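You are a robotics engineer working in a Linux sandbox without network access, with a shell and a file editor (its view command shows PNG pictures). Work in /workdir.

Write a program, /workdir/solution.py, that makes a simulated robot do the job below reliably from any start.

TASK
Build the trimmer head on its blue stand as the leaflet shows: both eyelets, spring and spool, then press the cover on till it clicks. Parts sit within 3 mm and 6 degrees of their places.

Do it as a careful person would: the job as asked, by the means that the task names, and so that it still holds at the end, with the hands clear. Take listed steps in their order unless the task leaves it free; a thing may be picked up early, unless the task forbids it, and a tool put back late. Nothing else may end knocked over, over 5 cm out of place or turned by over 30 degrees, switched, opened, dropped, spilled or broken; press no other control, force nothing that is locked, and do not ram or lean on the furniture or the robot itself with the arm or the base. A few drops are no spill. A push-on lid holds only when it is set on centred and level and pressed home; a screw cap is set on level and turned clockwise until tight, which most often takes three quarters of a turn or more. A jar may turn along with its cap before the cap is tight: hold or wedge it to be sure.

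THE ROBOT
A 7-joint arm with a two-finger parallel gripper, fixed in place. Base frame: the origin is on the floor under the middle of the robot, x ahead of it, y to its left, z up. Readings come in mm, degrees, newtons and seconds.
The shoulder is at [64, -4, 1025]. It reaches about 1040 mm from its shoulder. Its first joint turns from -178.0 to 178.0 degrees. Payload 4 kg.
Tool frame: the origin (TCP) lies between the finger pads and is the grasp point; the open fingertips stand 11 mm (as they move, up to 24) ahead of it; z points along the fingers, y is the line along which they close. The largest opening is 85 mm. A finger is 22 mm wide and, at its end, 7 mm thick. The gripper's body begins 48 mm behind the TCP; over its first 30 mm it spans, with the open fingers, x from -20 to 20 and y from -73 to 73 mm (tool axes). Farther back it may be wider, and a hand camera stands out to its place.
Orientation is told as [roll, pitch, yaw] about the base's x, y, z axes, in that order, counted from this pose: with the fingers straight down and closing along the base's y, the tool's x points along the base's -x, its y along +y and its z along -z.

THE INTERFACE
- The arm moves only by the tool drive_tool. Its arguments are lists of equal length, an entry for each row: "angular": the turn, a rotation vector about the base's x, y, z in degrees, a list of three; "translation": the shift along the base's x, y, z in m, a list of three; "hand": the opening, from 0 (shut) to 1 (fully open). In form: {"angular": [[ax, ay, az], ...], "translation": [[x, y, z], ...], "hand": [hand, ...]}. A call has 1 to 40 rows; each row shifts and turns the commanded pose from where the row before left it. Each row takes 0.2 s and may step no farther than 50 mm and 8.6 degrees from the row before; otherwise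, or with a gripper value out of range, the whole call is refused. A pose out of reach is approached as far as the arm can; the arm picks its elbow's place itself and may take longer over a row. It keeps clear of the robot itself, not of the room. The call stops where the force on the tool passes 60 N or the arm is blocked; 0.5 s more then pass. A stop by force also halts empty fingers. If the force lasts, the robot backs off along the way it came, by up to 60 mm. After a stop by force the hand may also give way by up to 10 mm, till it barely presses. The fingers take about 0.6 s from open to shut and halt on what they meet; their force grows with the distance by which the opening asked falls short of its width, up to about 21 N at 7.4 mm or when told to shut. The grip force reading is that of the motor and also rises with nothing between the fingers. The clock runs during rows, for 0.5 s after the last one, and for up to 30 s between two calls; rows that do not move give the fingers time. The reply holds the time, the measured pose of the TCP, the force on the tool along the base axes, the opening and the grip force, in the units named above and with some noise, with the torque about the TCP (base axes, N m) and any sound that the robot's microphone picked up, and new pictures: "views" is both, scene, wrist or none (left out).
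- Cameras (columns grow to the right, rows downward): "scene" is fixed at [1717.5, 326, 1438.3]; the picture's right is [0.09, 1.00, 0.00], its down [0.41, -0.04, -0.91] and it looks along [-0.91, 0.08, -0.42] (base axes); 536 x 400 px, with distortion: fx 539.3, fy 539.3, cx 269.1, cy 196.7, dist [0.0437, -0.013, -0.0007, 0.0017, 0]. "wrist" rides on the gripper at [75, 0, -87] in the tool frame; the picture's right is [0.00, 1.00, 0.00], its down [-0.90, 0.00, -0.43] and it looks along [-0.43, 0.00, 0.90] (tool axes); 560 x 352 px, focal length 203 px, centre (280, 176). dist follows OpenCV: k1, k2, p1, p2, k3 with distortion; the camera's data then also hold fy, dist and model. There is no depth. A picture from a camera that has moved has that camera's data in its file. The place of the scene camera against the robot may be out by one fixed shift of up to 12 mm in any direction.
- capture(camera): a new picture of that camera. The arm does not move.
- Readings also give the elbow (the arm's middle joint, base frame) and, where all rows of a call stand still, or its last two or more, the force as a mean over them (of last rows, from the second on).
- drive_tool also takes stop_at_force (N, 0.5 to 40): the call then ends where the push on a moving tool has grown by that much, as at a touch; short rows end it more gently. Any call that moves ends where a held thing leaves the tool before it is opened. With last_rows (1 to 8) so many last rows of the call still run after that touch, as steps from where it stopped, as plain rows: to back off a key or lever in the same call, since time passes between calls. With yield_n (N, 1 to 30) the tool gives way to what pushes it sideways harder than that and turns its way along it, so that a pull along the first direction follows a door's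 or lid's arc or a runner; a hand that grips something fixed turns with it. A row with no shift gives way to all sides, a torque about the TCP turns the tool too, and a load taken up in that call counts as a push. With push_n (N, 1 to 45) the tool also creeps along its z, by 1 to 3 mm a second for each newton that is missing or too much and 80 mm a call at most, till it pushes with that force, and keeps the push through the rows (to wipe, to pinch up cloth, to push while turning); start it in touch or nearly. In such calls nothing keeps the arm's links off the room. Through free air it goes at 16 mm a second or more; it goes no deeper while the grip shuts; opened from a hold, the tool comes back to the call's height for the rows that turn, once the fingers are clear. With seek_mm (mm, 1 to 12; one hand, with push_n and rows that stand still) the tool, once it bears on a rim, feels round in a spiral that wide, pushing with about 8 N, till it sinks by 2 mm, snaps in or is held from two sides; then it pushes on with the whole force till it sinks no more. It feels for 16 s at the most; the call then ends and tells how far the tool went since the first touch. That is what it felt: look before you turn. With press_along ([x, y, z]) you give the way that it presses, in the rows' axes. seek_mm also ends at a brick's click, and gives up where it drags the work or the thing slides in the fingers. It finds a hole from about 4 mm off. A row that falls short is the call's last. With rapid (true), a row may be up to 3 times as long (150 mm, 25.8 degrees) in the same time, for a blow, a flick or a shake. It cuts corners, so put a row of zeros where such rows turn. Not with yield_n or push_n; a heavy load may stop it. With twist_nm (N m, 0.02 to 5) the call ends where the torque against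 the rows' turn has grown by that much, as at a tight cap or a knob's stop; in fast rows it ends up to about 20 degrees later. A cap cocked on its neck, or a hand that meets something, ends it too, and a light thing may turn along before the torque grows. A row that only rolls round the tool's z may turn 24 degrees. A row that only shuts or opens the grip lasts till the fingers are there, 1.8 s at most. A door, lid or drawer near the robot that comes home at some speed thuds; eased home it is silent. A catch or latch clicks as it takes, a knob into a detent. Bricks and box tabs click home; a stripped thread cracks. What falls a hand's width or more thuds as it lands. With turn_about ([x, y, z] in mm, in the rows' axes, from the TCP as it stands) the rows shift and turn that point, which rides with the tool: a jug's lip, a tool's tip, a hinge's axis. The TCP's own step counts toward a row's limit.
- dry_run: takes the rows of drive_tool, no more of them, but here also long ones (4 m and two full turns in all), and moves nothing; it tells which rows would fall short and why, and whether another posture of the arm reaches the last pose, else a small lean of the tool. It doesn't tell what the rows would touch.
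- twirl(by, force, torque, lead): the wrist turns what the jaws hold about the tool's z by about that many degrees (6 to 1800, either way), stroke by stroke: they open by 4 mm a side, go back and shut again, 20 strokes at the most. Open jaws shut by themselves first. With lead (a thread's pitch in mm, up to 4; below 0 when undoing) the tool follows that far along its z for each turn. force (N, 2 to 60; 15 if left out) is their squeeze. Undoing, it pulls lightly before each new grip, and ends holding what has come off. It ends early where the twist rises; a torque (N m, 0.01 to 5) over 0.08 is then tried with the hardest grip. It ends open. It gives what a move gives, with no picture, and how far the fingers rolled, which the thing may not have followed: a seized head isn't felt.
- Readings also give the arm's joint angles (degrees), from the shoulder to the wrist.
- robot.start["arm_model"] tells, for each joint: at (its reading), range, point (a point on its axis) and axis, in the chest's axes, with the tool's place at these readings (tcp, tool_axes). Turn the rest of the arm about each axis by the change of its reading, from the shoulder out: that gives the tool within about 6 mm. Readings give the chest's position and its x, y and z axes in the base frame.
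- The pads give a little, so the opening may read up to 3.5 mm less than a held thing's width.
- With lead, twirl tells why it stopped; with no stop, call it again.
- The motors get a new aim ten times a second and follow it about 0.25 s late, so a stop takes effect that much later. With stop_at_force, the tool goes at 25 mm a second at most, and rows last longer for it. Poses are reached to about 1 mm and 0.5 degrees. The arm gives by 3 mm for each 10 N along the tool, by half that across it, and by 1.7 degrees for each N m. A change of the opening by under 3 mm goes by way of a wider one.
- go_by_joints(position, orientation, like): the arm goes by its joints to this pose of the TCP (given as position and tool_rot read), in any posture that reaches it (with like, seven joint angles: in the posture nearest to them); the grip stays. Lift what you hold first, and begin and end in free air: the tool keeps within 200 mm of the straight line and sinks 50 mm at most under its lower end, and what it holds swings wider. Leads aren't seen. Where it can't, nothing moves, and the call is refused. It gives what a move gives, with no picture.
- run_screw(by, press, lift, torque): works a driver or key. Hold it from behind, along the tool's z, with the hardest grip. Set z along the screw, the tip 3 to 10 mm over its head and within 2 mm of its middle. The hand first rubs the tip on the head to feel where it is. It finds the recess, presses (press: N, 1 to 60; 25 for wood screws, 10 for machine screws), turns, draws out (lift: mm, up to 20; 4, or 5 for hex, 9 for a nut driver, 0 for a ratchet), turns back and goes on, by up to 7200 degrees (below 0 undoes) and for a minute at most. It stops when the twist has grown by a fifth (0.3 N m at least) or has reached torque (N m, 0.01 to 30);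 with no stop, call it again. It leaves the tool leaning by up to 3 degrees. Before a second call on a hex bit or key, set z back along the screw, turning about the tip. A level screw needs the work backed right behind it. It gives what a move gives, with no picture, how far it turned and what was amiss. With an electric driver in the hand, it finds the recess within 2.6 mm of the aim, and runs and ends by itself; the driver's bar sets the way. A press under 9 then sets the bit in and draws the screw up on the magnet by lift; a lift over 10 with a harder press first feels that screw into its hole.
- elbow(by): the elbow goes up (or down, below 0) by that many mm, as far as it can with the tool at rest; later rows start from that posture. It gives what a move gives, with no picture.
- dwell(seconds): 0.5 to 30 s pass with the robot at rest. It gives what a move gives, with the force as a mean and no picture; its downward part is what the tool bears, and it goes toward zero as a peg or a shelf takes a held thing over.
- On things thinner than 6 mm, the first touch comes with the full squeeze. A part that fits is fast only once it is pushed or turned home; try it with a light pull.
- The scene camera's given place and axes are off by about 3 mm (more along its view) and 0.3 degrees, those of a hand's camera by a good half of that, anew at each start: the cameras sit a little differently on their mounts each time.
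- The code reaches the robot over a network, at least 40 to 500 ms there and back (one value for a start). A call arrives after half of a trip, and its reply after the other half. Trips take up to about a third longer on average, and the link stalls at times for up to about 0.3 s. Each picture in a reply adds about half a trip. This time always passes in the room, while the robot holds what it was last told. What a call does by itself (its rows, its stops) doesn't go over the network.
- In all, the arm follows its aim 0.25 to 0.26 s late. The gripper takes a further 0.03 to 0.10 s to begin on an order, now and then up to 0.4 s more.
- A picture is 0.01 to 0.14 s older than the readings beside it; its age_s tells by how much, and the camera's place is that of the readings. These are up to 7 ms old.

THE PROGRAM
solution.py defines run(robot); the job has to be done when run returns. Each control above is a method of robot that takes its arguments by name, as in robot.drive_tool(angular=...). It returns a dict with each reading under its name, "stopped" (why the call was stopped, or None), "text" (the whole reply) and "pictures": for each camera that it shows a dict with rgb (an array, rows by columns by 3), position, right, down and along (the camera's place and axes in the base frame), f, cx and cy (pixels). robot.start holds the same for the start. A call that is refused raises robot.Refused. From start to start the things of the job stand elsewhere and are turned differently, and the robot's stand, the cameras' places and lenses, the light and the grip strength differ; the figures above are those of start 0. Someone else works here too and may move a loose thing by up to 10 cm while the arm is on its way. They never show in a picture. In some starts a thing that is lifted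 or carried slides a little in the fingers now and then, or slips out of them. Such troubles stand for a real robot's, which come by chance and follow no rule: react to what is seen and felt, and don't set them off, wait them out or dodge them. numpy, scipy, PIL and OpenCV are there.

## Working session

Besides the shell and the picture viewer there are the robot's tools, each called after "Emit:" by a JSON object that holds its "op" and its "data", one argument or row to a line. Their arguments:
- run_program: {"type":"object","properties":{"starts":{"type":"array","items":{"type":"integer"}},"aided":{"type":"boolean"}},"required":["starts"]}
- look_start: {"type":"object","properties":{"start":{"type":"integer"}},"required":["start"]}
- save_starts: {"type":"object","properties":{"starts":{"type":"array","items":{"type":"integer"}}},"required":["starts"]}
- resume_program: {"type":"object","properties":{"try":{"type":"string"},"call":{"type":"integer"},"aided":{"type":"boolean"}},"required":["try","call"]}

Start 0 reads:
clock: 0.0
position: [291.1, 238.3, 1140.6]
tool_rot: [0.0, 0.0, 0.0]
ft_force: [0.0, -0.1, 0.0]
torque: [0.01, 0.04, 0.0]
gripper_width: 85.4
finger_force: 0.0
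joint angles: [45.6, 2.4, 0.0, 86.7, 0.0, 90.9, 134.4]
elbow: [77.7, 10.4, 1445.3]
chest position: [0.1, 0.0, 1024.7]
chest axes: [[1.0, 0.0004, 0.0], [-0.0004, 1.0, 0.0], [0.0, 0.0, 1.0]]
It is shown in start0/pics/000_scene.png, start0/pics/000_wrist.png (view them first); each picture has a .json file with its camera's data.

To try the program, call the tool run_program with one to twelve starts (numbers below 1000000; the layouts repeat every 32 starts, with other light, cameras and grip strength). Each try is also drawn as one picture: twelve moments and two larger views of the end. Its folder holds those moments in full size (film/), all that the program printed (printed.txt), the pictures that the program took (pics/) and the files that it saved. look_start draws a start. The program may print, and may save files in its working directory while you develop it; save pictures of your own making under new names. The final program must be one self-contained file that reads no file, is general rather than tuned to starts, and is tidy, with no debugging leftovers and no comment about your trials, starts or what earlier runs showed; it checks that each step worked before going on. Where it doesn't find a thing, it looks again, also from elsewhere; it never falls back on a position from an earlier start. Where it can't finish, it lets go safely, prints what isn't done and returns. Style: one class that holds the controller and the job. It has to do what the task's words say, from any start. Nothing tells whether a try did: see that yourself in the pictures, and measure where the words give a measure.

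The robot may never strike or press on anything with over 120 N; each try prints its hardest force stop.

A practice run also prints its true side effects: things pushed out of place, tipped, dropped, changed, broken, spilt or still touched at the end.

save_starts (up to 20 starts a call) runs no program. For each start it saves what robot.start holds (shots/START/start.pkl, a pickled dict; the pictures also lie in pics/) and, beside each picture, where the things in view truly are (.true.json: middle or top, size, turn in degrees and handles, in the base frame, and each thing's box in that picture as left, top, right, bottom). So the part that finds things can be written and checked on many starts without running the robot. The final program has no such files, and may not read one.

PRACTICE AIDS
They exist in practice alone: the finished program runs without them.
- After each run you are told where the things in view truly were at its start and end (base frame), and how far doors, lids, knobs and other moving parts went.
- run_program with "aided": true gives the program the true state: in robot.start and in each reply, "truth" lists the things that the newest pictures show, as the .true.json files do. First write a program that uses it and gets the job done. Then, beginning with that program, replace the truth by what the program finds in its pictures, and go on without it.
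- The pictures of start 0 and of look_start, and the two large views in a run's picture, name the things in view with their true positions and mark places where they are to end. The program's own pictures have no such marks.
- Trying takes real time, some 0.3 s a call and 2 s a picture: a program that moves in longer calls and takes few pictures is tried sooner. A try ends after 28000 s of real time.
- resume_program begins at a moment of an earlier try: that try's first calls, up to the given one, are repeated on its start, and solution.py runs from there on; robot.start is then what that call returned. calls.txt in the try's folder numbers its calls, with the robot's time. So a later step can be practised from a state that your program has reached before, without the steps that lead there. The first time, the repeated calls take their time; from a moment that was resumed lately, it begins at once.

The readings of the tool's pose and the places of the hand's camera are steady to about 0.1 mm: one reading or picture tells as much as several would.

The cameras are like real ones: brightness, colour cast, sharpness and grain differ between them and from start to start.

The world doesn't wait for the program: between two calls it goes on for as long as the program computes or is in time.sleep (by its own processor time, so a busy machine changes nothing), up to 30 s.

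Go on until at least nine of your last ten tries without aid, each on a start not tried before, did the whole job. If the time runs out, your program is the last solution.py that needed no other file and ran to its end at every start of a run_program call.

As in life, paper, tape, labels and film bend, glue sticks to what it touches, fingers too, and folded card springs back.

```bash
cd /workdir; ls -laR . | head -50; cat start0/pics/*.json
```

```text
.:
total 16
drwxr-xr-x  4 agent agent 4096 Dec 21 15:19 .
drwxr-xr-x 22 root  root  4096 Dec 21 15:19 ..
drwxr-xr-x  2 agent agent 4096 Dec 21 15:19 pics
drwxr-xr-x  3 agent agent 4096 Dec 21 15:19 start0

./pics:
total 8
drwxr-xr-x 2 agent agent 4096 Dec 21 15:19 .
drwxr-xr-x 4 agent agent 4096 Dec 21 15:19 ..

./start0:
total 12
drwxr-xr-x 3 agent agent 4096 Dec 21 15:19 .
drwxr-xr-x 4 agent agent 4096 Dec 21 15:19 ..
drwxr-xr-x 2 agent agent 4096 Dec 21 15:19 pics

./start0/pics:
total 568
drwxr-xr-x 2 agent agent   4096 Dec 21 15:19 .
drwxr-xr-x 3 agent agent   4096 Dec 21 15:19 ..
-rw-r--r-- 1 agent agent    273 Jan  1  1970 000_scene.json
-rw-r--r-- 1 agent agent 297038 Jan  1  1970 000_scene.png
-rw-r--r-- 1 agent agent    194 Jan  1  1970 000_wrist.json
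-rw-r--r-- 1 agent agent 262835 Jan  1  1970 000_wrist.png
{"position": [1717.5, 326.0, 1438.3], "right": [0.086, 0.9963, 0.0], "down": [0.4143, -0.0357, -0.9094], "along": [-0.9061, 0.0782, -0.4158], "f": 539.3, "cx": 269.1, "cy": 196.7, "fy": 539.3, "dist": [0.0437, -0.013, -0.0007, 0.0017, 0], "model": "radial", "age_s": 0.066}{"position": [215.4, 239.2, 1228.0], "right": [-0.0012, 1.0, -0.001], "down": [0.9025, 0.0015, 0.4308], "along": [0.4308, -0.0004, -0.9025], "f": 202.7, "cx": 280.0, "cy": 176.0, "age_s": 0.047}
```

View /workdir/start0/pics/000_scene.png

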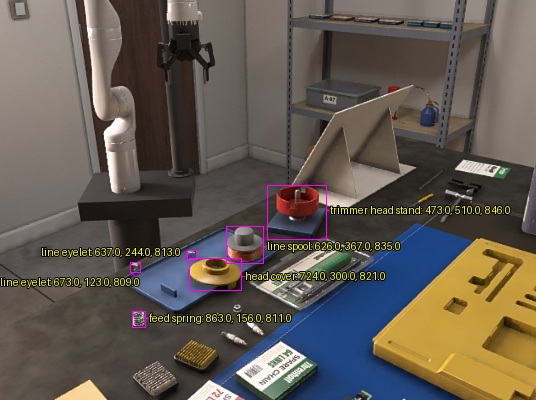

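View /workdir/start0/pics/000_wrist.png

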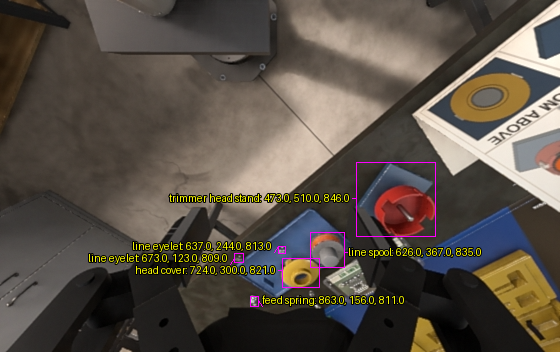

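Emit:
{"op": "save_starts", "data": {
  "starts": [0,1,2,3,4,5,6,7,8,9,10,11,12,13,14,15]
}}

```text
shots/0: start.pkl, pics/000_scene.true.json, pics/000_wrist.true.json
shots/1: start.pkl, pics/000_scene.true.json, pics/000_wrist.true.json
shots/2: start.pkl, pics/000_scene.true.json, pics/000_wrist.true.json
shots/3: start.pkl, pics/000_scene.true.json, pics/000_wrist.true.json
shots/4: start.pkl, pics/000_scene.true.json, pics/000_wrist.true.json
shots/5: start.pkl, pics/000_scene.true.json, pics/000_wrist.true.json
shots/6: start.pkl, pics/000_scene.true.json, pics/000_wrist.true.json
shots/7: start.pkl, pics/000_scene.true.json, pics/000_wrist.true.json
shots/8: start.pkl, pics/000_scene.true.json, pics/000_wrist.true.json
shots/9: start.pkl, pics/000_scene.true.json, pics/000_wrist.true.json
shots/10: start.pkl, pics/000_scene.true.json, pics/000_wrist.true.json
shots/11: start.pkl, pics/000_scene.true.json, pics/000_wrist.true.json
shots/12: start.pkl, pics/000_scene.true.json, pics/000_wrist.true.json
shots/13: start.pkl, pics/000_scene.true.json, pics/000_wrist.true.json
shots/14: start.pkl, pics/000_scene.true.json, pics/000_wrist.true.json
shots/15: start.pkl, pics/000_scene.true.json, pics/000_wrist.true.json
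```

Emit:
{"op": "look_start", "data": {
  "start": 1
}}

```text
clock: 0.0
position: [333.7, 283.5, 1055.0]
tool_rot: [0.0, 0.0, 0.0]
ft_force: [-1.0, 0.5, -0.7]
torque: [0.02, -0.01, 0.04]
gripper_width: 85.2
finger_force: 0.1
joint angles: [46.0, 12.0, 0.3, 91.2, -0.1, 76.8, 134.3]
elbow: [123.6, 58.7, 1436.6]
chest position: [0.1, 0.1, 1024.8]
chest axes: [[1.0, 0.0004, 0.0], [-0.0004, 1.0, 0.0], [0.0, 0.0, 1.0]]
pictures: runs/002_start1/pics/000_scene.png, runs/002_start1/pics/000_wrist.png
```

```bash
cd /workdir; cat shots/0/pics/*.true.json; echo; python3 -c "
import pickle
d=pickle.load(open('shots/0/start.pkl','rb'))
for k,v in d.items():
    if k=='pictures':
        for c,p in v.items(): print(c,{a:(b if a!='rgb' else b.shape) for a,b in p.items()})
    else: print(k,v)
"; ls shots/0 shots/0/pics; nproc; free -g; python3 -c "import cv2,scipy,numpy;print(cv2.__version__,scipy.__version__,numpy.__version__)"; pip list 2>/dev/null
```

```text
{"time_s": 0.0, "things": [{"name": "trimmer head stand", "centre": [473.0, 510.0, 846.0], "size": [150.0, 120.0, 93.0], "yaw": 156.0, "tilt": 0, "foot_top_z": [800.0, 893.0], "box": [267, 185, 326, 239]}, {"name": "line eyelet", "centre": [637.0, 244.0, 813.0], "size": [10.0, 20.0, 18.0], "yaw": -2.0, "tilt": 0, "foot_top_z": [804.0, 822.0], "box": [187, 250, 196, 259]}, {"name": "line eyelet", "centre": [673.0, 123.0, 809.0], "size": [10.0, 20.0, 18.0], "yaw": 154.0, "tilt": 0, "foot_top_z": [800.0, 818.0], "box": [130, 262, 140, 272]}, {"name": "feed spring", "centre": [863.0, 156.0, 811.0], "size": [22.0, 21.0, 22.0], "yaw": -70.0, "tilt": 0, "foot_top_z": [800.0, 822.0], "box": [132, 311, 145, 327]}, {"name": "line spool", "centre": [626.0, 367.0, 835.0], "size": [84.0, 84.0, 62.0], "yaw": 135.0, "tilt": 0, "foot_top_z":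 [804.0, 866.0], "box": [226, 226, 263, 263]}, {"name": "head cover", "centre": [724.0, 300.0, 821.0], "size": [110.0, 110.0, 36.0], "yaw": 131.0, "tilt": 7, "foot_top_z": [795.0, 847.0], "box": [189, 258, 241, 290]}]}{"time_s": 0.0, "things": [{"name": "trimmer head stand", "centre": [473.0, 510.0, 846.0], "size": [150.0, 120.0, 93.0], "yaw": 156.0, "tilt": 0, "foot_top_z": [800.0, 893.0], "box": [356, 162, 435, 236]}, {"name": "line eyelet", "centre": [637.0, 244.0, 813.0], "size": [10.0, 20.0, 18.0], "yaw": -2.0, "tilt": 0, "foot_top_z": [804.0, 822.0], "box": [278, 246, 285, 253]}, {"name": "line eyelet", "centre": [673.0, 123.0, 809.0], "size": [10.0, 20.0, 18.0], "yaw": 154.0, "tilt": 0, "foot_top_z": [800.0, 818.0], "box": [234, 253, 243, 262]}, {"name": "feed spring", "centre": [863.0, 156.0, 811.0], "size": [22.0, 21.0, 22.0], "yaw": -70.0, "tilt": 0, "foot_top_z": [800.0, 822.0], "box": [250, 296, 258, 306]}, {"name": "line spool", "centre": [626.0, 367.0, 835.0], "size": [84.0, 84.0, 62.0], "yaw": 135.0, "tilt": 0, "foot_top_z": [804.0, 866.0], "box": [310, 232, 344, 267]}, {"name": "head cover", "centre": [724.0, 300.0, 821.0], "size": [110.0, 110.0, 36.0], "yaw": 131.0, "tilt": 7, "foot_top_z": [795.0, 847.0], "box": [282, 258, 319, 287]}]}
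stopped None
text clock: 0.0
position: [291.1, 238.3, 1140.6]
tool_rot: [0.0, 0.0, 0.0]
ft_force: [0.0, -0.1, 0.0]
torque: [0.01, 0.04, 0.0]
gripper_width: 85.4
finger_force: 0.0
joint angles: [45.6, 2.4, 0.0, 86.7, 0.0, 90.9, 134.4]
elbow: [77.7, 10.4, 1445.3]
chest position: [0.1, 0.0, 1024.7]
chest axes: [[1.0, 0.0004, 0.0], [-0.0004, 1.0, 0.0], [0.0, 0.0, 1.0]]
clock 0.0
position [291.1, 238.3, 1140.6]
tool_rot [0.0, 0.0, 0.0]
ft_force [0.0, -0.1, 0.0]
torque [0.01, 0.04, 0.0]
gripper_width 85.4
finger_force 0.0
joint angles [45.6, 2.4, 0.0, 86.7, 0.0, 90.9, 134.4]
elbow [77.7, 10.4, 1445.3]
chest position [0.1, 0.0, 1024.7]
chest axes [[1.0, 0.0004, 0.0], [-0.0004, 1.0, 0.0], [0.0, 0.0, 1.0]]
scene {'position': array([1717.5,  326. , 1438.3]), 'right': array([0.086 , 0.9963, 0.    ]), 'down': array([ 0.4143, -0.0357, -0.9094]), 'along': array([-0.9061,  0.0782, -0.4158]), 'f': 539.3, 'cx': 269.1, 'cy': 196.7, 'fy': 539.3, 'dist': array([ 0.0437, -0.013 , -0.0007,  0.0017,  0.    ]), 'model': 'radial', 'age_s': 0.066, 'rgb': (400, 536, 3)}
wrist {'position': array([ 215.4,  239.2, 1228. ]), 'right': array([-0.0012,  1.    , -0.001 ]), 'down': array([0.9025, 0.0015, 0.4308]), 'along': array([ 4.308e-01, -4.000e-04, -9.025e-01]), 'f': 202.7, 'cx': 280.0, 'cy': 176.0, 'age_s': 0.047, 'rgb': (352, 560, 3)}
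arm_model {'at': [45.63, 2.37, 0.02, 86.73, -0.01, 90.88, 134.4], 'range': [[-175.0, 175.0], [-126.0, 126.0], [-175.0, 175.0], [2.0, 145.0], [-175.0, 175.0], [-117.0, 117.0], [-175.0, 175.0]], 'point': [[60.0, 0.0, -128.4], [63.8, -3.8, 0.0], [74.5, -2.0, 210.2], [76.0, 8.7, 420.4], [217.3, 162.1, 423.6], [291.2, 237.9, 425.3], [291.1, 238.0, 257.8]], 'axis': [[0.0, 0.0, 1.0], [-0.7148, 0.6993, 0.0], [-0.029, -0.0296, -0.9991], [-0.7146, 0.6996, 0.0], [-0.6995, -0.7145, -0.0156], [-0.7146, 0.6996, 0.0001], [-0.0001, -0.0002, 1.0]], 'slides': [False, False, False, False, False, False, False], 'tcp': [291.1, 238.1, 115.8], 'tool_axes': [[-1.0, -0.0001, -0.0001], [-0.0001, 1.0, 0.0002], [0.0001, 0.0002, -1.0]]}
shots/0:
pics
start.pkl

shots/0/pics:
000_scene.json
000_scene.png
000_scene.true.json
000_wrist.json
000_wrist.png
000_wrist.true.json
2
               total        used        free      shared  buff/cache   available
Mem:               3           0           3           0           0           3
Swap:              0           0           0
4.12.0 1.16.1 2.3.5
```

View /workdir/runs/002_start1/pics/000_scene.png

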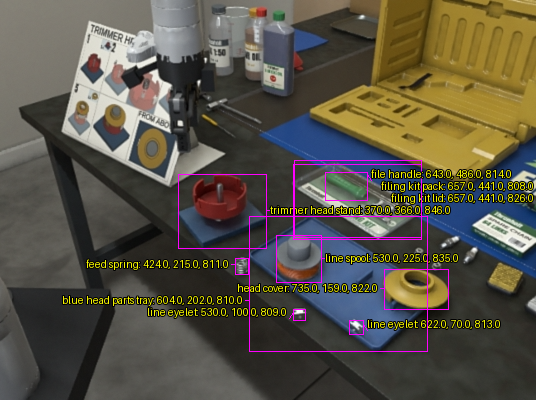

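View /workdir/runs/002_start1/pics/000_wrist.png

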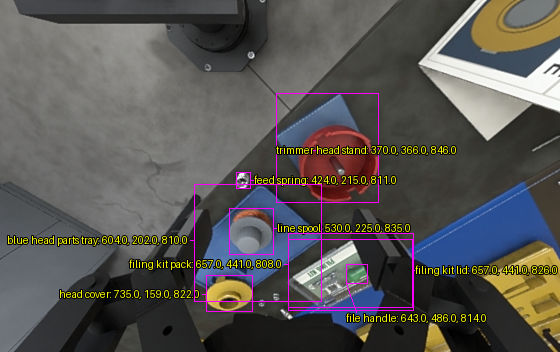

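```bash
cd /workdir; mkdir -p v; cat > mont.py <<'E'
import sys,cv2,numpy as np
def mont(files,out,cols,scale=1):
    ims=[cv2.imread(f) for f in files]
    h=max(i.shape[0] for i in ims);w=max(i.shape[1] for i in ims)
    rows=(len(ims)+cols-1)//cols
    M=np.zeros((rows*h,cols*w,3),np.uint8)
    for k,i in enumerate(ims):
        M[k//cols*h:k//cols*h+i.shape[0],k%cols*w:k%cols*w+i.shape[1]]=i
    if scale!=1: M=cv2.resize(M,None,fx=scale,fy=scale,interpolation=cv2.INTER_CUBIC if scale>1 else cv2.INTER_AREA)
    cv2.imwrite(out,M)
if __name__=='__main__':
    mont(sys.argv[4:],sys.argv[1],int(sys.argv[2]),float(sys.argv[3]))
E
python3 mont.py v/a.png 3 1 shots/{2,3,4,5,6,7,8,9,10}/pics/000_scene.png
python3 mont.py v/b.png 3 1 shots/{2,3,4,5,6,7,8,9,10}/pics/000_wrist.png
python3 - <<'E'
import json,pickle
for s in range(16):
    d=pickle.load(open(f'shots/{s}/start.pkl','rb'))
    print(s,d['position'],d['tool_rot'],d['chest position'],d['pictures']['scene']['position'],d['pictures']['wrist']['f'],d['pictures']['wrist']['rgb'].shape,d['pictures']['scene']['rgb'].shape)
    T={}
    for c in('scene','wrist'):
        for t in json.load(open(f'shots/{s}/pics/000_{c}.true.json'))['things']:
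            T[(t['name'],tuple(t['centre']))]=t
    for t in T.values():
        if 'fil' in t['name']: continue
        print('   ',t['name'],t['centre'],t['size'],t['yaw'],t['tilt'],t['foot_top_z'])
E
```

```text
0 [291.1, 238.3, 1140.6] [0.0, 0.0, 0.0] [0.1, 0.0, 1024.7] [1717.5  326.  1438.3] 202.7 (352, 560, 3) (400, 536, 3)
    trimmer head stand [473.0, 510.0, 846.0] [150.0, 120.0, 93.0] 156.0 0 [800.0, 893.0]
    line eyelet [637.0, 244.0, 813.0] [10.0, 20.0, 18.0] -2.0 0 [804.0, 822.0]
    line eyelet [673.0, 123.0, 809.0] [10.0, 20.0, 18.0] 154.0 0 [800.0, 818.0]
    feed spring [863.0, 156.0, 811.0] [22.0, 21.0, 22.0] -70.0 0 [800.0, 822.0]
    line spool [626.0, 367.0, 835.0] [84.0, 84.0, 62.0] 135.0 0 [804.0, 866.0]
    head cover [724.0, 300.0, 821.0] [110.0, 110.0, 36.0] 131.0 7 [795.0, 847.0]
1 [333.7, 283.5, 1055.0] [0.0, 0.0, 0.0] [0.1, 0.1, 1024.8] [ 488.2 -512.  1490.7] 202.7 (352, 560, 3) (400, 536, 3)
    trimmer head stand [370.0, 366.0, 846.0] [150.0, 120.0, 93.0] 34.0 0 [800.0, 893.0]
    line eyelet [530.0, 100.0, 809.0] [10.0, 20.0, 18.0] -83.0 0 [800.0, 818.0]
    line eyelet [622.0, 70.0, 813.0] [10.0, 20.0, 18.0] 40.0 0 [804.0, 822.0]
    feed spring [424.0, 215.0, 811.0] [22.0, 21.0, 22.0] 103.0 0 [800.0, 822.0]
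    line spool [530.0, 225.0, 835.0] [84.0, 84.0, 62.0] -35.0 0 [804.0, 866.0]
    head cover [735.0, 159.0, 822.0] [110.0, 110.0, 36.0] 107.0 8 [794.0, 850.0]
    blue head parts tray [604.0, 202.0, 810.0] [310.0, 180.0, 21.0] -45.0 0 [800.0, 821.0]
2 [344.8, 355.0, 1056.2] [0.1, 0.0, 0.0] [0.1, -0.1, 1024.8] [ 401.8 1156.7 1625.1] 202.7 (352, 560, 3) (400, 536, 3)
    trimmer head stand [454.0, 398.0, 846.0] [150.0, 120.0, 93.0] -139.0 0 [800.0, 893.0]
    line eyelet [520.0, 481.0, 809.0] [10.0, 20.0, 18.0] 75.0 0 [800.0, 818.0]
    line eyelet [728.0, 293.0, 809.0] [10.0, 20.0, 18.0] -66.0 0 [800.0, 818.0]
    feed spring [630.0, 201.0, 815.0] [22.0, 21.0, 22.0] 71.0 0 [804.0, 826.0]
    line spool [612.0, 290.0, 835.0] [84.0, 84.0, 62.0] -47.0 0 [804.0, 866.0]
    head cover [720.0, 170.0, 824.0] [110.0, 110.0, 36.0] -47.0 0 [806.0, 842.0]
    trimmer head leaflet [245.0, 668.0, 933.0] [420.0, 193.0, 265.0] -47.0 0 [800.0, 1065.0]
    blue head parts tray [649.0, 214.0, 810.0] [310.0, 180.0, 21.0] -47.0 0 [800.0, 821.0]
3 [386.1, 249.7, 1137.5] [0.0, 0.0, 0.0] [0.0, -0.1, 1024.9] [ 469.  1236.2 1501.9] 202.7 (352, 560, 3) (400, 536, 3)
    trimmer head stand [525.0, 367.0, 846.0] [150.0, 120.0, 93.0] 140.0 0 [800.0, 893.0]
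    line eyelet [896.0, 126.0, 809.0] [10.0, 20.0, 18.0] -55.0 0 [800.0, 818.0]
    line eyelet [689.0, 329.0, 809.0] [10.0, 20.0, 18.0] -79.0 0 [800.0, 818.0]
    feed spring [560.0, 191.0, 815.0] [22.0, 21.0, 22.0] -136.0 0 [804.0, 826.0]
    line spool [701.0, 215.0, 835.0] [84.0, 84.0, 62.0] 44.0 0 [804.0, 866.0]
    head cover [750.0, 29.0, 821.0] [110.0, 110.0, 36.0] -112.0 5 [796.0, 845.0]
4 [429.0, 333.3, 1070.7] [0.0, 0.0, 0.0] [-0.2, -0.1, 1024.7] [ 673.5 -551.3 1611.7] 202.7 (352, 560, 3) (400, 536, 3)
    trimmer head stand [479.0, 294.0, 846.0] [150.0, 120.0, 93.0] 63.0 0 [800.0, 893.0]
    line eyelet [636.0, 270.0, 809.0] [10.0, 20.0, 18.0] 89.0 0 [800.0, 818.0]
    line eyelet [650.0, 55.0, 813.0] [10.0, 20.0, 18.0] -18.0 0 [804.0, 822.0]
    feed spring [543.0, 202.0, 811.0] [22.0, 21.0, 22.0] 65.0 0 [800.0, 822.0]
    line spool [693.0, 169.0, 835.0] [84.0, 84.0, 62.0] 82.0 0 [804.0, 866.0]
    head cover [835.0, -12.0, 821.0] [110.0, 110.0, 36.0] 93.0 5 [796.0, 845.0]
    trimmer head leaflet [248.0, 566.0, 933.0] [420.0, 193.0, 265.0] -37.0 0 [800.0, 1065.0]
    tuning screwdriver [425.0, 680.0, 803.0] [160.0, 8.0, 8.0] -50.0 23 [799.0, 808.0]
5 [387.7, 282.8, 1086.4] [0.0, 0.0, 0.0] [0.1, 0.1, 1024.8] [-345.6  324.9 1459.7] 202.7 (352, 560, 3) (400, 536, 3)
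    trimmer head stand [561.0, 307.0, 846.0] [150.0, 120.0, 93.0] 138.0 0 [800.0, 893.0]
    line eyelet [703.0, 256.0, 809.0] [10.0, 20.0, 18.0] -141.0 0 [800.0, 818.0]
    line eyelet [617.0, 207.0, 809.0] [10.0, 20.0, 18.0] -173.0 0 [800.0, 818.0]
    feed spring [921.0, 48.0, 811.0] [22.0, 21.0, 22.0] -66.0 0 [800.0, 822.0]
    line spool [722.0, 115.0, 835.0] [84.0, 84.0, 62.0] -77.0 0 [804.0, 866.0]
    head cover [815.0, -6.0, 823.0] [110.0, 110.0, 36.0] -35.0 7 [799.0, 847.0]
    trimmer head leaflet [301.0, 525.0, 933.0] [420.0, 193.0, 265.0] -42.0 0 [800.0, 1065.0]
6 [90.7, 364.9, 1101.9] [0.0, 0.0, 0.0] [0.1, 0.1, 1024.6] [ 319.6 1032.2 1643.8] 202.7 (352, 560, 3) (400, 536, 3)
    trimmer head stand [378.0, 296.0, 846.0] [150.0, 120.0, 93.0] 2.0 0 [800.0, 893.0]
    line eyelet [457.0, 421.0, 809.0] [10.0, 20.0, 18.0] -81.0 0 [800.0, 818.0]
    line eyelet [495.0, 348.0, 809.0] [10.0, 20.0, 18.0] -105.0 0 [800.0, 818.0]
    feed spring [571.0, 13.0, 811.0] [22.0, 21.0, 22.0] 84.0 0 [800.0, 822.0]
    line spool [563.0, 206.0, 835.0] [84.0, 84.0, 62.0] -45.0 0 [804.0, 866.0]
    head cover [725.0, 110.0, 821.0] [110.0, 110.0, 36.0] 106.0 6 [795.0, 846.0]
    trimmer head leaflet [175.0, 558.0, 933.0] [420.0, 193.0, 265.0] -44.0 0 [800.0, 1065.0]
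7 [421.5, 98.8, 1090.9] [0.0, 0.0, 0.0] [0.1, 0.1, 1024.6] [ 318.2 1198.9 1195.7] 202.7 (352, 560, 3) (400, 536, 3)
    trimmer head stand [555.0, 319.0, 846.0] [150.0, 120.0, 93.0] 132.0 0 [800.0, 893.0]
    line eyelet [442.0, 279.0, 809.0] [10.0, 20.0, 18.0] 174.0 0 [800.0, 818.0]
    line eyelet [496.0, 154.0, 809.0] [10.0, 20.0, 18.0] -154.0 0 [800.0, 818.0]
    feed spring [747.0, -24.0, 815.0] [22.0, 21.0, 22.0] 56.0 0 [804.0, 826.0]
    line spool [713.0, 152.0, 835.0] [84.0, 84.0, 62.0] 138.0 0 [804.0, 866.0]
    head cover [821.0, 64.0, 823.0] [110.0, 110.0, 36.0] -153.0 7 [798.0, 848.0]
    blue head parts tray [713.0, 99.0, 810.0] [310.0, 180.0, 21.0] -49.0 0 [800.0, 821.0]
8 [346.1, 302.6, 1078.3] [0.0, 0.0, 0.0] [-0.0, 0.0, 1024.7] [1781.3   12.6 1182.1] 202.7 (352, 560, 3) (400, 536, 3)
    trimmer head stand [440.0, 422.0, 846.0] [150.0, 120.0, 93.0] 135.0 0 [800.0, 893.0]
    line eyelet [646.0, 199.0, 813.0] [10.0, 20.0, 18.0] 118.0 0 [804.0, 822.0]
    line eyelet [342.0, 378.0, 809.0] [10.0, 20.0, 18.0] -115.0 0 [800.0, 818.0]
    feed spring [615.0, 73.0, 815.0] [22.0, 21.0, 22.0] -23.0 0 [804.0, 826.0]
    line spool [578.0, 228.0, 835.0] [84.0, 84.0, 62.0] -39.0 0 [804.0, 866.0]
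    head cover [749.0, -10.0, 818.0] [110.0, 110.0, 36.0] -52.0 0 [800.0, 836.0]
    trimmer head leaflet [170.0, 612.0, 933.0] [420.0, 193.0, 265.0] -48.0 0 [800.0, 1065.0]
    blue head parts tray [627.0, 158.0, 810.0] [310.0, 180.0, 21.0] -39.0 0 [800.0, 821.0]
9 [151.3, 344.3, 1103.0] [0.0, 0.0, 0.0] [-0.1, 0.0, 1024.8] [1614.   184.9 1632.6] 202.7 (352, 560, 3) (400, 536, 3)
    trimmer head stand [469.0, 419.0, 846.0] [150.0, 120.0, 93.0] 7.0 0 [800.0, 893.0]
    line eyelet [502.0, 216.0, 809.0] [10.0, 20.0, 18.0] -69.0 0 [800.0, 818.0]
    line eyelet [564.0, 226.0, 813.0] [10.0, 20.0, 18.0] 77.0 0 [804.0, 822.0]
    feed spring [706.0, 85.0, 815.0] [22.0, 21.0, 22.0] 166.0 0 [804.0, 826.0]
    line spool [620.0, 285.0, 835.0] [84.0, 84.0, 62.0] 56.0 0 [804.0, 866.0]
    head cover [825.0, 131.0, 821.0] [110.0, 110.0, 36.0] 44.0 4 [800.0, 843.0]
    trimmer head leaflet [200.0, 693.0, 933.0] [420.0, 193.0, 265.0] -52.0 0 [800.0, 1065.0]
10 [480.3, -254.4, 1051.2] [0.0, 0.0, 0.0] [0.0, -0.0, 1024.9] [ 512.4  904.  1713.8] 202.7 (352, 560, 3) (400, 536, 3)
    trimmer head stand [485.0, 292.0, 846.0] [150.0, 120.0, 93.0] -59.0 0 [800.0, 893.0]
    line eyelet [410.0, 175.0, 809.0] [10.0, 20.0, 18.0] 89.0 0 [800.0, 818.0]
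    line eyelet [681.0, 19.0, 813.0] [10.0, 20.0, 18.0] -164.0 0 [804.0, 822.0]
    feed spring [357.0, 266.0, 811.0] [22.0, 21.0, 22.0] 161.0 0 [800.0, 822.0]
    line spool [668.0, 127.0, 835.0] [84.0, 84.0, 62.0] -148.0 0 [804.0, 866.0]
    head cover [789.0, -46.0, 821.0] [110.0, 110.0, 36.0] -70.0 5 [797.0, 845.0]
11 [211.8, 364.3, 1065.0] [0.1, 0.0, 0.0] [-0.0, -0.1, 1024.8] [1436.   368.  1280.1] 202.7 (352, 560, 3) (400, 536, 3)
    trimmer head stand [530.0, 426.0, 846.0] [150.0, 120.0, 93.0] -127.0 0 [800.0, 893.0]
    line eyelet [561.0, 248.0, 809.0] [10.0, 20.0, 18.0] 24.0 0 [800.0, 818.0]
    line eyelet [652.0, 340.0, 809.0] [10.0, 20.0, 18.0] -62.0 0 [800.0, 818.0]
    feed spring [616.0, 317.0, 811.0] [22.0, 21.0, 22.0] 45.0 0 [800.0, 822.0]
    line spool [731.0, 218.0, 835.0] [84.0, 84.0, 62.0] -134.0 0 [804.0, 866.0]
    head cover [807.0, 118.0, 823.0] [110.0, 110.0, 36.0] -26.0 4 [801.0, 845.0]
    trimmer head leaflet [292.0, 644.0, 933.0] [420.0, 193.0, 265.0] -47.0 0 [800.0, 1065.0]
12 [460.0, 11.3, 1059.4] [0.0, -0.1, 0.0] [0.1, 0.0, 1024.8] [-369.9  506.4 1491.6] 202.7 (352, 560, 3) (400, 536, 3)
    trimmer head stand [456.0, 377.0, 846.0] [150.0, 120.0, 93.0] -44.0 0 [800.0, 893.0]
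    line eyelet [601.0, 317.0, 813.0] [10.0, 20.0, 18.0] -31.0 0 [804.0, 822.0]
    line eyelet [828.0, 220.0, 809.0] [10.0, 20.0, 18.0] 121.0 0 [800.0, 818.0]
    feed spring [666.0, 90.0, 815.0] [22.0, 21.0, 22.0] -29.0 0 [804.0, 826.0]
    line spool [640.0, 259.0, 835.0] [84.0, 84.0, 62.0] 127.0 0 [804.0, 866.0]
    head cover [731.0, 151.0, 824.0] [110.0, 110.0, 36.0] -46.0 0 [806.0, 842.0]
    blue head parts tray [660.0, 193.0, 810.0] [310.0, 180.0, 21.0] -46.0 0 [800.0, 821.0]
13 [316.2, 275.1, 1119.0] [0.0, 0.0, 0.0] [0.2, 0.1, 1024.6] [1777.1  -93.9 1189.8] 202.7 (352, 560, 3) (400, 536, 3)
    trimmer head stand [489.0, 281.0, 846.0] [150.0, 120.0, 93.0] -43.0 0 [800.0, 893.0]
    line eyelet [701.0, 177.0, 809.0] [10.0, 20.0, 18.0] 2.0 0 [800.0, 818.0]
    line eyelet [574.0, 77.0, 813.0] [10.0, 20.0, 18.0] -142.0 0 [804.0, 822.0]
    feed spring [416.0, 225.0, 811.0] [22.0, 21.0, 22.0] 53.0 0 [800.0, 822.0]
    line spool [631.0, 114.0, 835.0] [84.0, 84.0, 62.0] -48.0 0 [804.0, 866.0]
    head cover [802.0, -35.0, 822.0] [110.0, 110.0, 36.0] 68.0 4 [800.0, 845.0]
    trimmer head leaflet [219.0, 538.0, 933.0] [420.0, 193.0, 265.0] -50.0 0 [800.0, 1065.0]
14 [524.3, 142.6, 1077.8] [0.0, 0.0, 0.0] [0.3, -0.1, 1024.8] [ 667.5 -632.6 1508.1] 202.7 (352, 560, 3) (400, 536, 3)
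    trimmer head stand [510.0, 237.0, 846.0] [150.0, 120.0, 93.0] -38.0 0 [800.0, 893.0]
    line eyelet [662.0, 218.0, 809.0] [10.0, 20.0, 18.0] 101.0 0 [800.0, 818.0]
    line eyelet [599.0, -23.0, 809.0] [10.0, 20.0, 18.0] 74.0 0 [800.0, 818.0]
    feed spring [623.0, 187.0, 811.0] [22.0, 21.0, 22.0] -95.0 0 [800.0, 822.0]
    line spool [710.0, 84.0, 835.0] [84.0, 84.0, 62.0] 83.0 0 [804.0, 866.0]
    head cover [860.0, 42.0, 820.0] [110.0, 110.0, 36.0] -44.0 2 [800.0, 840.0]
    blue head parts tray [721.0, 25.0, 810.0] [310.0, 180.0, 21.0] -45.0 0 [800.0, 821.0]
    depth gauge [803.0, 216.0, 805.0] [76.0, 11.0, 6.0] -45.0 0 [802.0, 808.0]Traceback (most recent call last):
  File "<stdin>", line 11, in <module>
KeyError: 'size'
```

View /workdir/v/a.png

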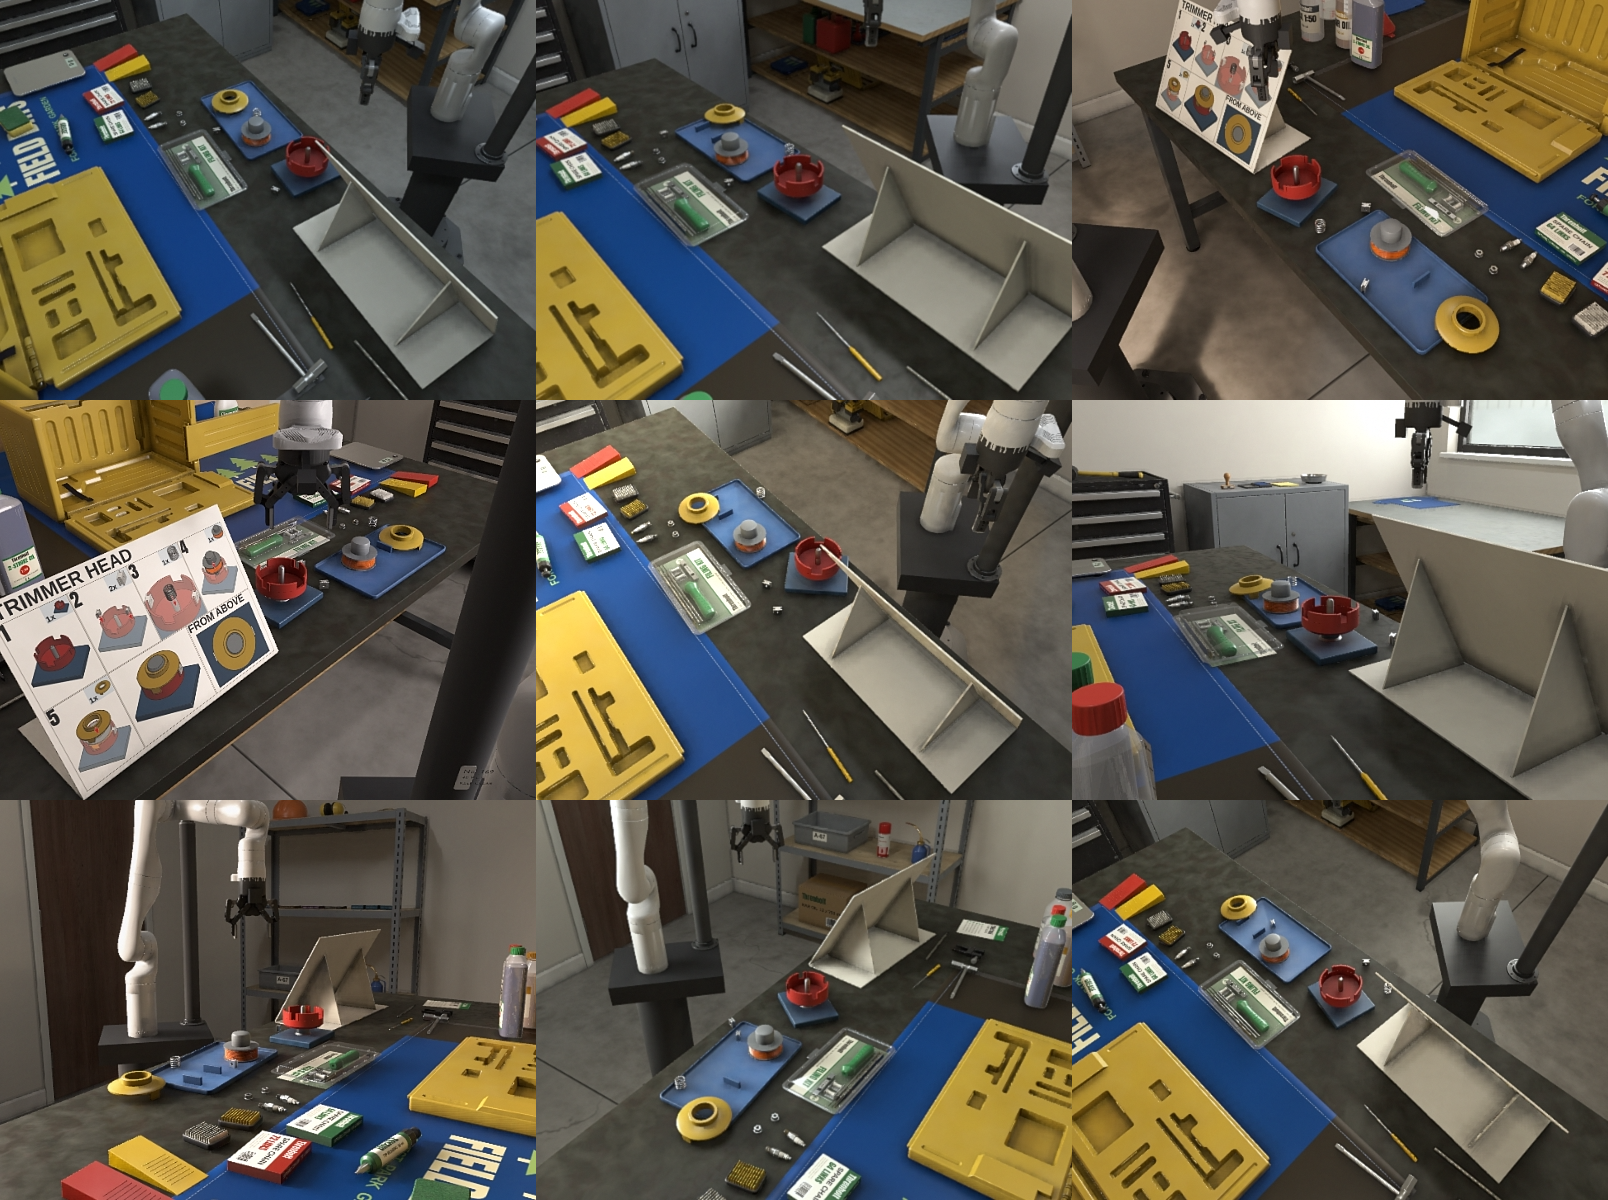

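View /workdir/v/b.png

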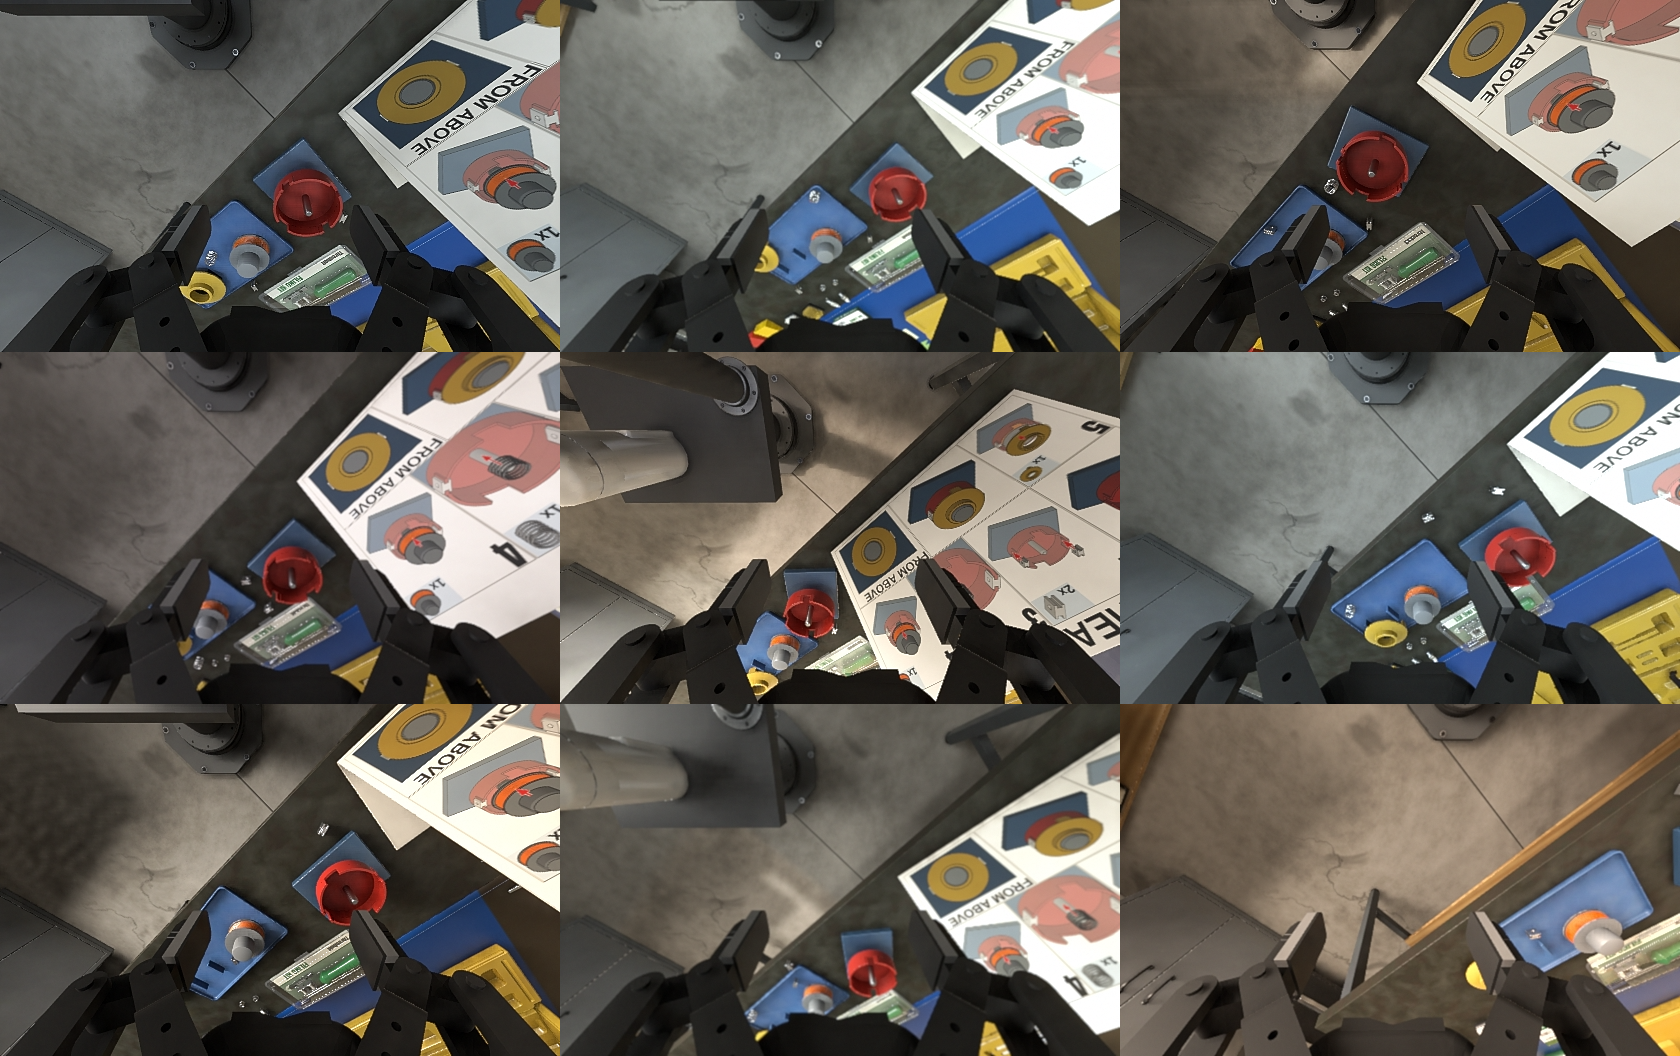

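```bash
cd /workdir; cat > base.py <<'E'
import numpy as np, pickle, cv2
from scipy.spatial.transform import Rotation as Rot
R0=np.diag([-1.,1.,-1.])
CAM=np.array([75.,0,-87.])
def ori(yaw,pitch=0.,roll=0.):
    return Rot.from_euler('xyz',[roll,pitch,yaw],degrees=True).as_matrix()@R0
class B:
    def __init__(s,robot):
        s.r=robot; s.last=robot.start; s.hand=min(1.,robot.start['gripper_width']/85); s.n=0; s.log=[]
    @property
    def p(s): return np.array(s.last['position'],float)
    @property
    def R(s): return Rot.from_euler('xyz',s.last['tool_rot'],degrees=True).as_matrix()@R0
    def yaw(s):
        R=s.R@R0; y=np.degrees(np.arctan2(-R[0,1],R[1,1])); j=s.last['joint angles']; g=j[0]+j[6]-180
        return y+360*round((g-y)/360)
    def drive(s,**k):
        s.last=s.r.drive_tool(**k); return s.last
    def go(s,p,yaw=None,pitch=0.,hand=None,step=35.,views=None,**k):
        y0=s.yaw(); yaw=y0 if yaw is None else yaw
        if hand is not None: s.hand=hand
        Ra=s.R; rel=Rot.from_matrix(ori(y0).T@Ra); rel1=Rot.from_matrix(ori(yaw).T@ori(yaw,pitch))
        d=np.array(p,float)-s.p; tl=(rel.inv()*rel1).as_rotvec()
        n=int(max(1,np.ceil(np.linalg.norm(d)/step),np.ceil((abs(yaw-y0)+np.degrees(np.linalg.norm(tl)))/8.)))
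        Rs=[ori(y0+(yaw-y0)*i/n)@(rel*Rot.from_rotvec(tl*i/n)).as_matrix() for i in range(n+1)]
        A=[np.degrees(Rot.from_matrix(Rs[i+1]@Rs[i].T).as_rotvec()).tolist() for i in range(n)]
        for a in range(0,n,40):
            AA=A[a:a+40]; kk=dict(k)
            if views and a+40>=n: kk['views']=views
            s.drive(angular=AA,translation=[(d/n/1000).tolist()]*len(AA),hand=[s.hand]*len(AA),**kk)
        return s.last
    def say(s,t=''):
        l=s.last
        print(t,'t',l['clock'],'p',l['position'],'rot',l['tool_rot'],'F',l['ft_force'],'T',l['torque'],'w',l['gripper_width'],'ff',l['finger_force'],'j7',l['joint angles'][6],'stop',l['stopped'],{k:v for k,v in l.items() if 'sound' in k or 'hear' in k})
    def shot(s,name,cam='wrist'):
        r=s.r.capture(camera=cam); pic=r['pictures'][cam]
        s.log.append(dict(name=name,pic=pic,pos=r.get('position'),rot=r.get('tool_rot'),truth=r.get('truth'),w=r.get('gripper_width')))
        pickle.dump(s.log,open('log.pkl','wb')); return r
    def look(s,pt,yaw,pitch,dist,row=130):
        R=ori(yaw,pitch); along=np.array([-.43,0,.9]);down=np.array([-.9,0,-.43])
        v=along+down*(row-176)/203; v/=np.linalg.norm(v)
        p=np.array(pt,float)-R@(v*dist)-R@CAM
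        return p
E
cat base.py > solution.py; cat >> solution.py <<'E'
def run(robot):
    b=B(robot); T=robot.start['truth']; print(T)
    T=T['things'] if isinstance(T,dict) else T
    def th(n): return [t for t in T if t['name']==n]
    L=np.array([245,668,933.])
    # leaflet
    b.go([345,355,1100]); b.say()
    for k,off in enumerate((-130,0,130)):
        u=np.array([np.cos(np.radians(-47)),np.sin(np.radians(-47)),0])
        p=b.look(L-u*off+np.array([-25,-25,0]),43-360*0-10,-35,190,150)
        b.go(p,33,-35); b.say('leaf'); print(p); b.shot('leaf%d'%k)
    b.go([400,350,1080],0,0); b.say()
    h=th('trimmer head stand')[0]; c=np.array(h['centre'][:2]+[880.])
    for yaw,pitch,dist,row in((0,0,130,90),(-49,0,130,150),(-49,-35,130,130),(-139,0,130,90),(-139,-35,130,130),(-229,-35,130,130)):
        p=b.look(c,yaw,pitch,dist,row); print(p)
        b.go([p[0],p[1],max(p[2],1000)],yaw,pitch); b.go(p,yaw,pitch); b.say('h'); b.shot('house%d_%d'%(yaw,pitch))
        b.go(b.p+[0,0,60],yaw,pitch)
    print(b.last['text'])
E
```

```text
(no output)
```

Emit:
{"op": "run_program", "data": {
  "starts": [2],
  "aided": true
}}

```text
start 2: the program ran to its end; ended at 39 s after 32 calls; force stops 0; side effects: none; picture: runs/003_start2/film.png
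truly, at the start (base frame, mm): trimmer head stand middle [454.0, 398.0, 846.0], turned -139.0 degrees; line eyelet middle [520.0, 481.0, 809.0], turned 75.0 degrees; line eyelet middle [728.0, 293.0, 809.0], turned -66.0 degrees; feed spring middle [630.0, 201.0, 815.0], turned 71.0 degrees; line spool middle [612.0, 290.0, 835.0], turned -47.0 degrees; head cover middle [720.0, 170.0, 824.0], turned -47.0 degrees; trimmer head leaflet middle [245.0, 668.0, 933.0], turned -47.0 degrees; blue head parts tray middle [649.0, 214.0, 810.0], turned -47.0 degrees
truly, at the end (base frame, mm): trimmer head stand middle [454.0, 398.0, 846.0], turned -139.0 degrees; line eyelet middle [520.0, 481.0, 809.0], turned 75.0 degrees; line eyelet middle [728.0, 293.0, 809.0], turned -66.0 degrees; feed spring middle [630.0, 201.0, 815.0], turned 71.0 degrees; line spool middle [612.0, 290.0, 835.0], turned -47.0 degrees; head cover middle [720.0, 170.0, 824.0], turned -47.0 degrees; filing kit lid middle [728.0, 441.0, 826.0], turned to -0.0 degrees (shut 0.0, open 120.0); file handle middle [714.0, 486.0, 814.0], turned -48.0 degrees; blue head parts tray middle [649.0, 214.0, 810.0], turned -47.0 degrees; filing kit pack middle [728.0, 442.0, 808.0], turned -47.0 degrees; trimmer head leaflet middle [245.0, 668.0, 933.0], turned -47.0 degrees; round file middle [765.0, 465.0, 812.0], turned 133.0 degrees; round file middle [770.0, 471.0, 812.0], turned 133.0 degrees; depth gauge middle [767.0, 393.0, 805.0], turned -45.0 degrees; flat file middle [780.0, 472.0, 817.0], turned -47.0 degrees; left guide roller middle [780.0, 421.0, 809.0], turned to -36000.0 degrees (shut -36000.0, open 36000.0)
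truly, parts that move: filing kit lid turns from 0 (shut) to 120 (open) degrees: -0 at the start, -0 to -0 on the way, -0 at the end; left guide roller turns from -36000 (shut) to 36000 (open) degrees: -36000 at the start, -36000 to -36000 on the way, -36000 at the end
.0], 'size': [420.0, 193.0, 265.0], 'yaw': -47.0, 'tilt': 0, 'foot_top_z': [800.0, 1065.0]}, {'name': 'blue head parts tray', 'centre': [649.0, 214.0, 810.0], 'size': [310.0, 180.0, 21.0], 'yaw': -47.0, 'tilt': 0, 'foot_top_z': [800.0, 821.0]}]
 t 1.0 p [345.2, 355.4, 1100.3] rot [0.2, 0.0, 0.0] F [1.0, 0.0, 0.9] T [-0.01, -0.01, 0.05] w 84.9 ff 0.1 j7 129.3 stop None {}
leaf t 3.5 p [272.7, 525.6, 1017.4] rot [-0.7, -35.0, 33.3] F [-0.3, 0.4, 0.3] T [-0.01, -0.02, 0.02] w 84.9 ff 0.0 j7 108.0 stop None {}
[ 274.37624554  525.66002677 1018.46344915]
leaf t 5.2 p [186.0, 622.2, 1020.0] rot [0.4, -35.0, 32.7] F [-0.4, 0.5, 0.3] T [-0.02, 0.02, -0.03] w 84.9 ff 0.1 j7 102.8 stop None {}
[ 185.71645873  620.73600798 1018.46344915]
leaf t 6.9 p [98.5, 714.3, 1017.3] rot [0.1, -35.1, 32.8] F [1.5, 0.7, 0.4] T [-0.07, 0.07, 0.0] w 84.9 ff 0.0 j7 104.7 stop None {}
[  97.05667193  715.81198919 1018.46344915]
 t 10.6 p [399.1, 350.0, 1081.4] rot [0.4, 0.3, 0.1] F [0.4, 0.3, 0.6] T [0.01, 0.03, 0.02] w 84.9 ff 0.0 j7 133.2 stop None {}
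[523.15331825 398.         922.86845773]
h t 13.6 p [522.3, 397.8, 924.5] rot [0.0, 0.0, 0.2] F [0.3, -0.2, -0.9] T [-0.01, 0.0, 0.0] w 84.9 ff 0.0 j7 139.1 stop None {}
[476.51125535 372.10376303 916.46884572]
h t 18.2 p [476.5, 373.4, 915.1] rot [-0.3, 0.0, -49.0] F [0.1, 0.5, 0.6] T [0.02, 0.02, 0.02] w 84.9 ff 0.1 j7 93.4 stop None {}
[463.89274059 386.61970377 939.1264788 ]
h t 22.3 p [464.7, 385.5, 939.1] rot [0.2, -35.1, -49.2] F [0.7, -0.5, 0.1] T [-0.01, 0.06, 0.03] w 84.9 ff 0.0 j7 70.1 stop None {}
[401.80932821 352.63134118 922.86845773]
h t 28.8 p [401.7, 352.0, 922.2] rot [-0.1, -0.4, -138.7] F [-0.2, -0.2, -0.3] T [-0.02, 0.03, -0.01] w 84.9 ff 0.0 j7 11.1 stop None {}
[442.61970377 388.10725941 939.1264788 ]
h t 32.7 p [431.6, 378.9, 989.9] rot [-0.1, -25.6, -139.3] F [0.1, -0.5, 0.0] T [-0.01, 0.02, 0.05] w 84.9 ff 0.0 j7 -3.8 stop None {}
[444.10725941 409.38029623 939.1264788 ]
h t 37.9 p [446.6, 409.2, 938.1] rot [0.0, -34.9, 130.7] F [0.2, 0.3, -0.5] T [0.01, 0.02, 0.03] w 84.9 ff 0.1 j7 -67.7 stop None {}
clock: 39.4
position: [445.2, 407.6, 998.1]
tool_rot: [0.1, -35.0, 131.1]
ft_force: [0.7, -0.8, -0.5]
torque: [0.02, 0.0, -0.02]
gripper_width: 84.9
finger_force: 0.0
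joint angles: [25.6, 40.5, -5.7, 67.0, -30.9, 81.4, -72.0]
elbow: [307.6, 110.5, 1347.4]
joints allow a turn about the tool's z of: [110.0, -300.0]
chest position: [0.1, -0.1, 1024.8]
chest axes: [[1.0, 0.0, 0.0], [0.0, 1.0, 0.0], [0.0, 0.0, 1.0]]
```

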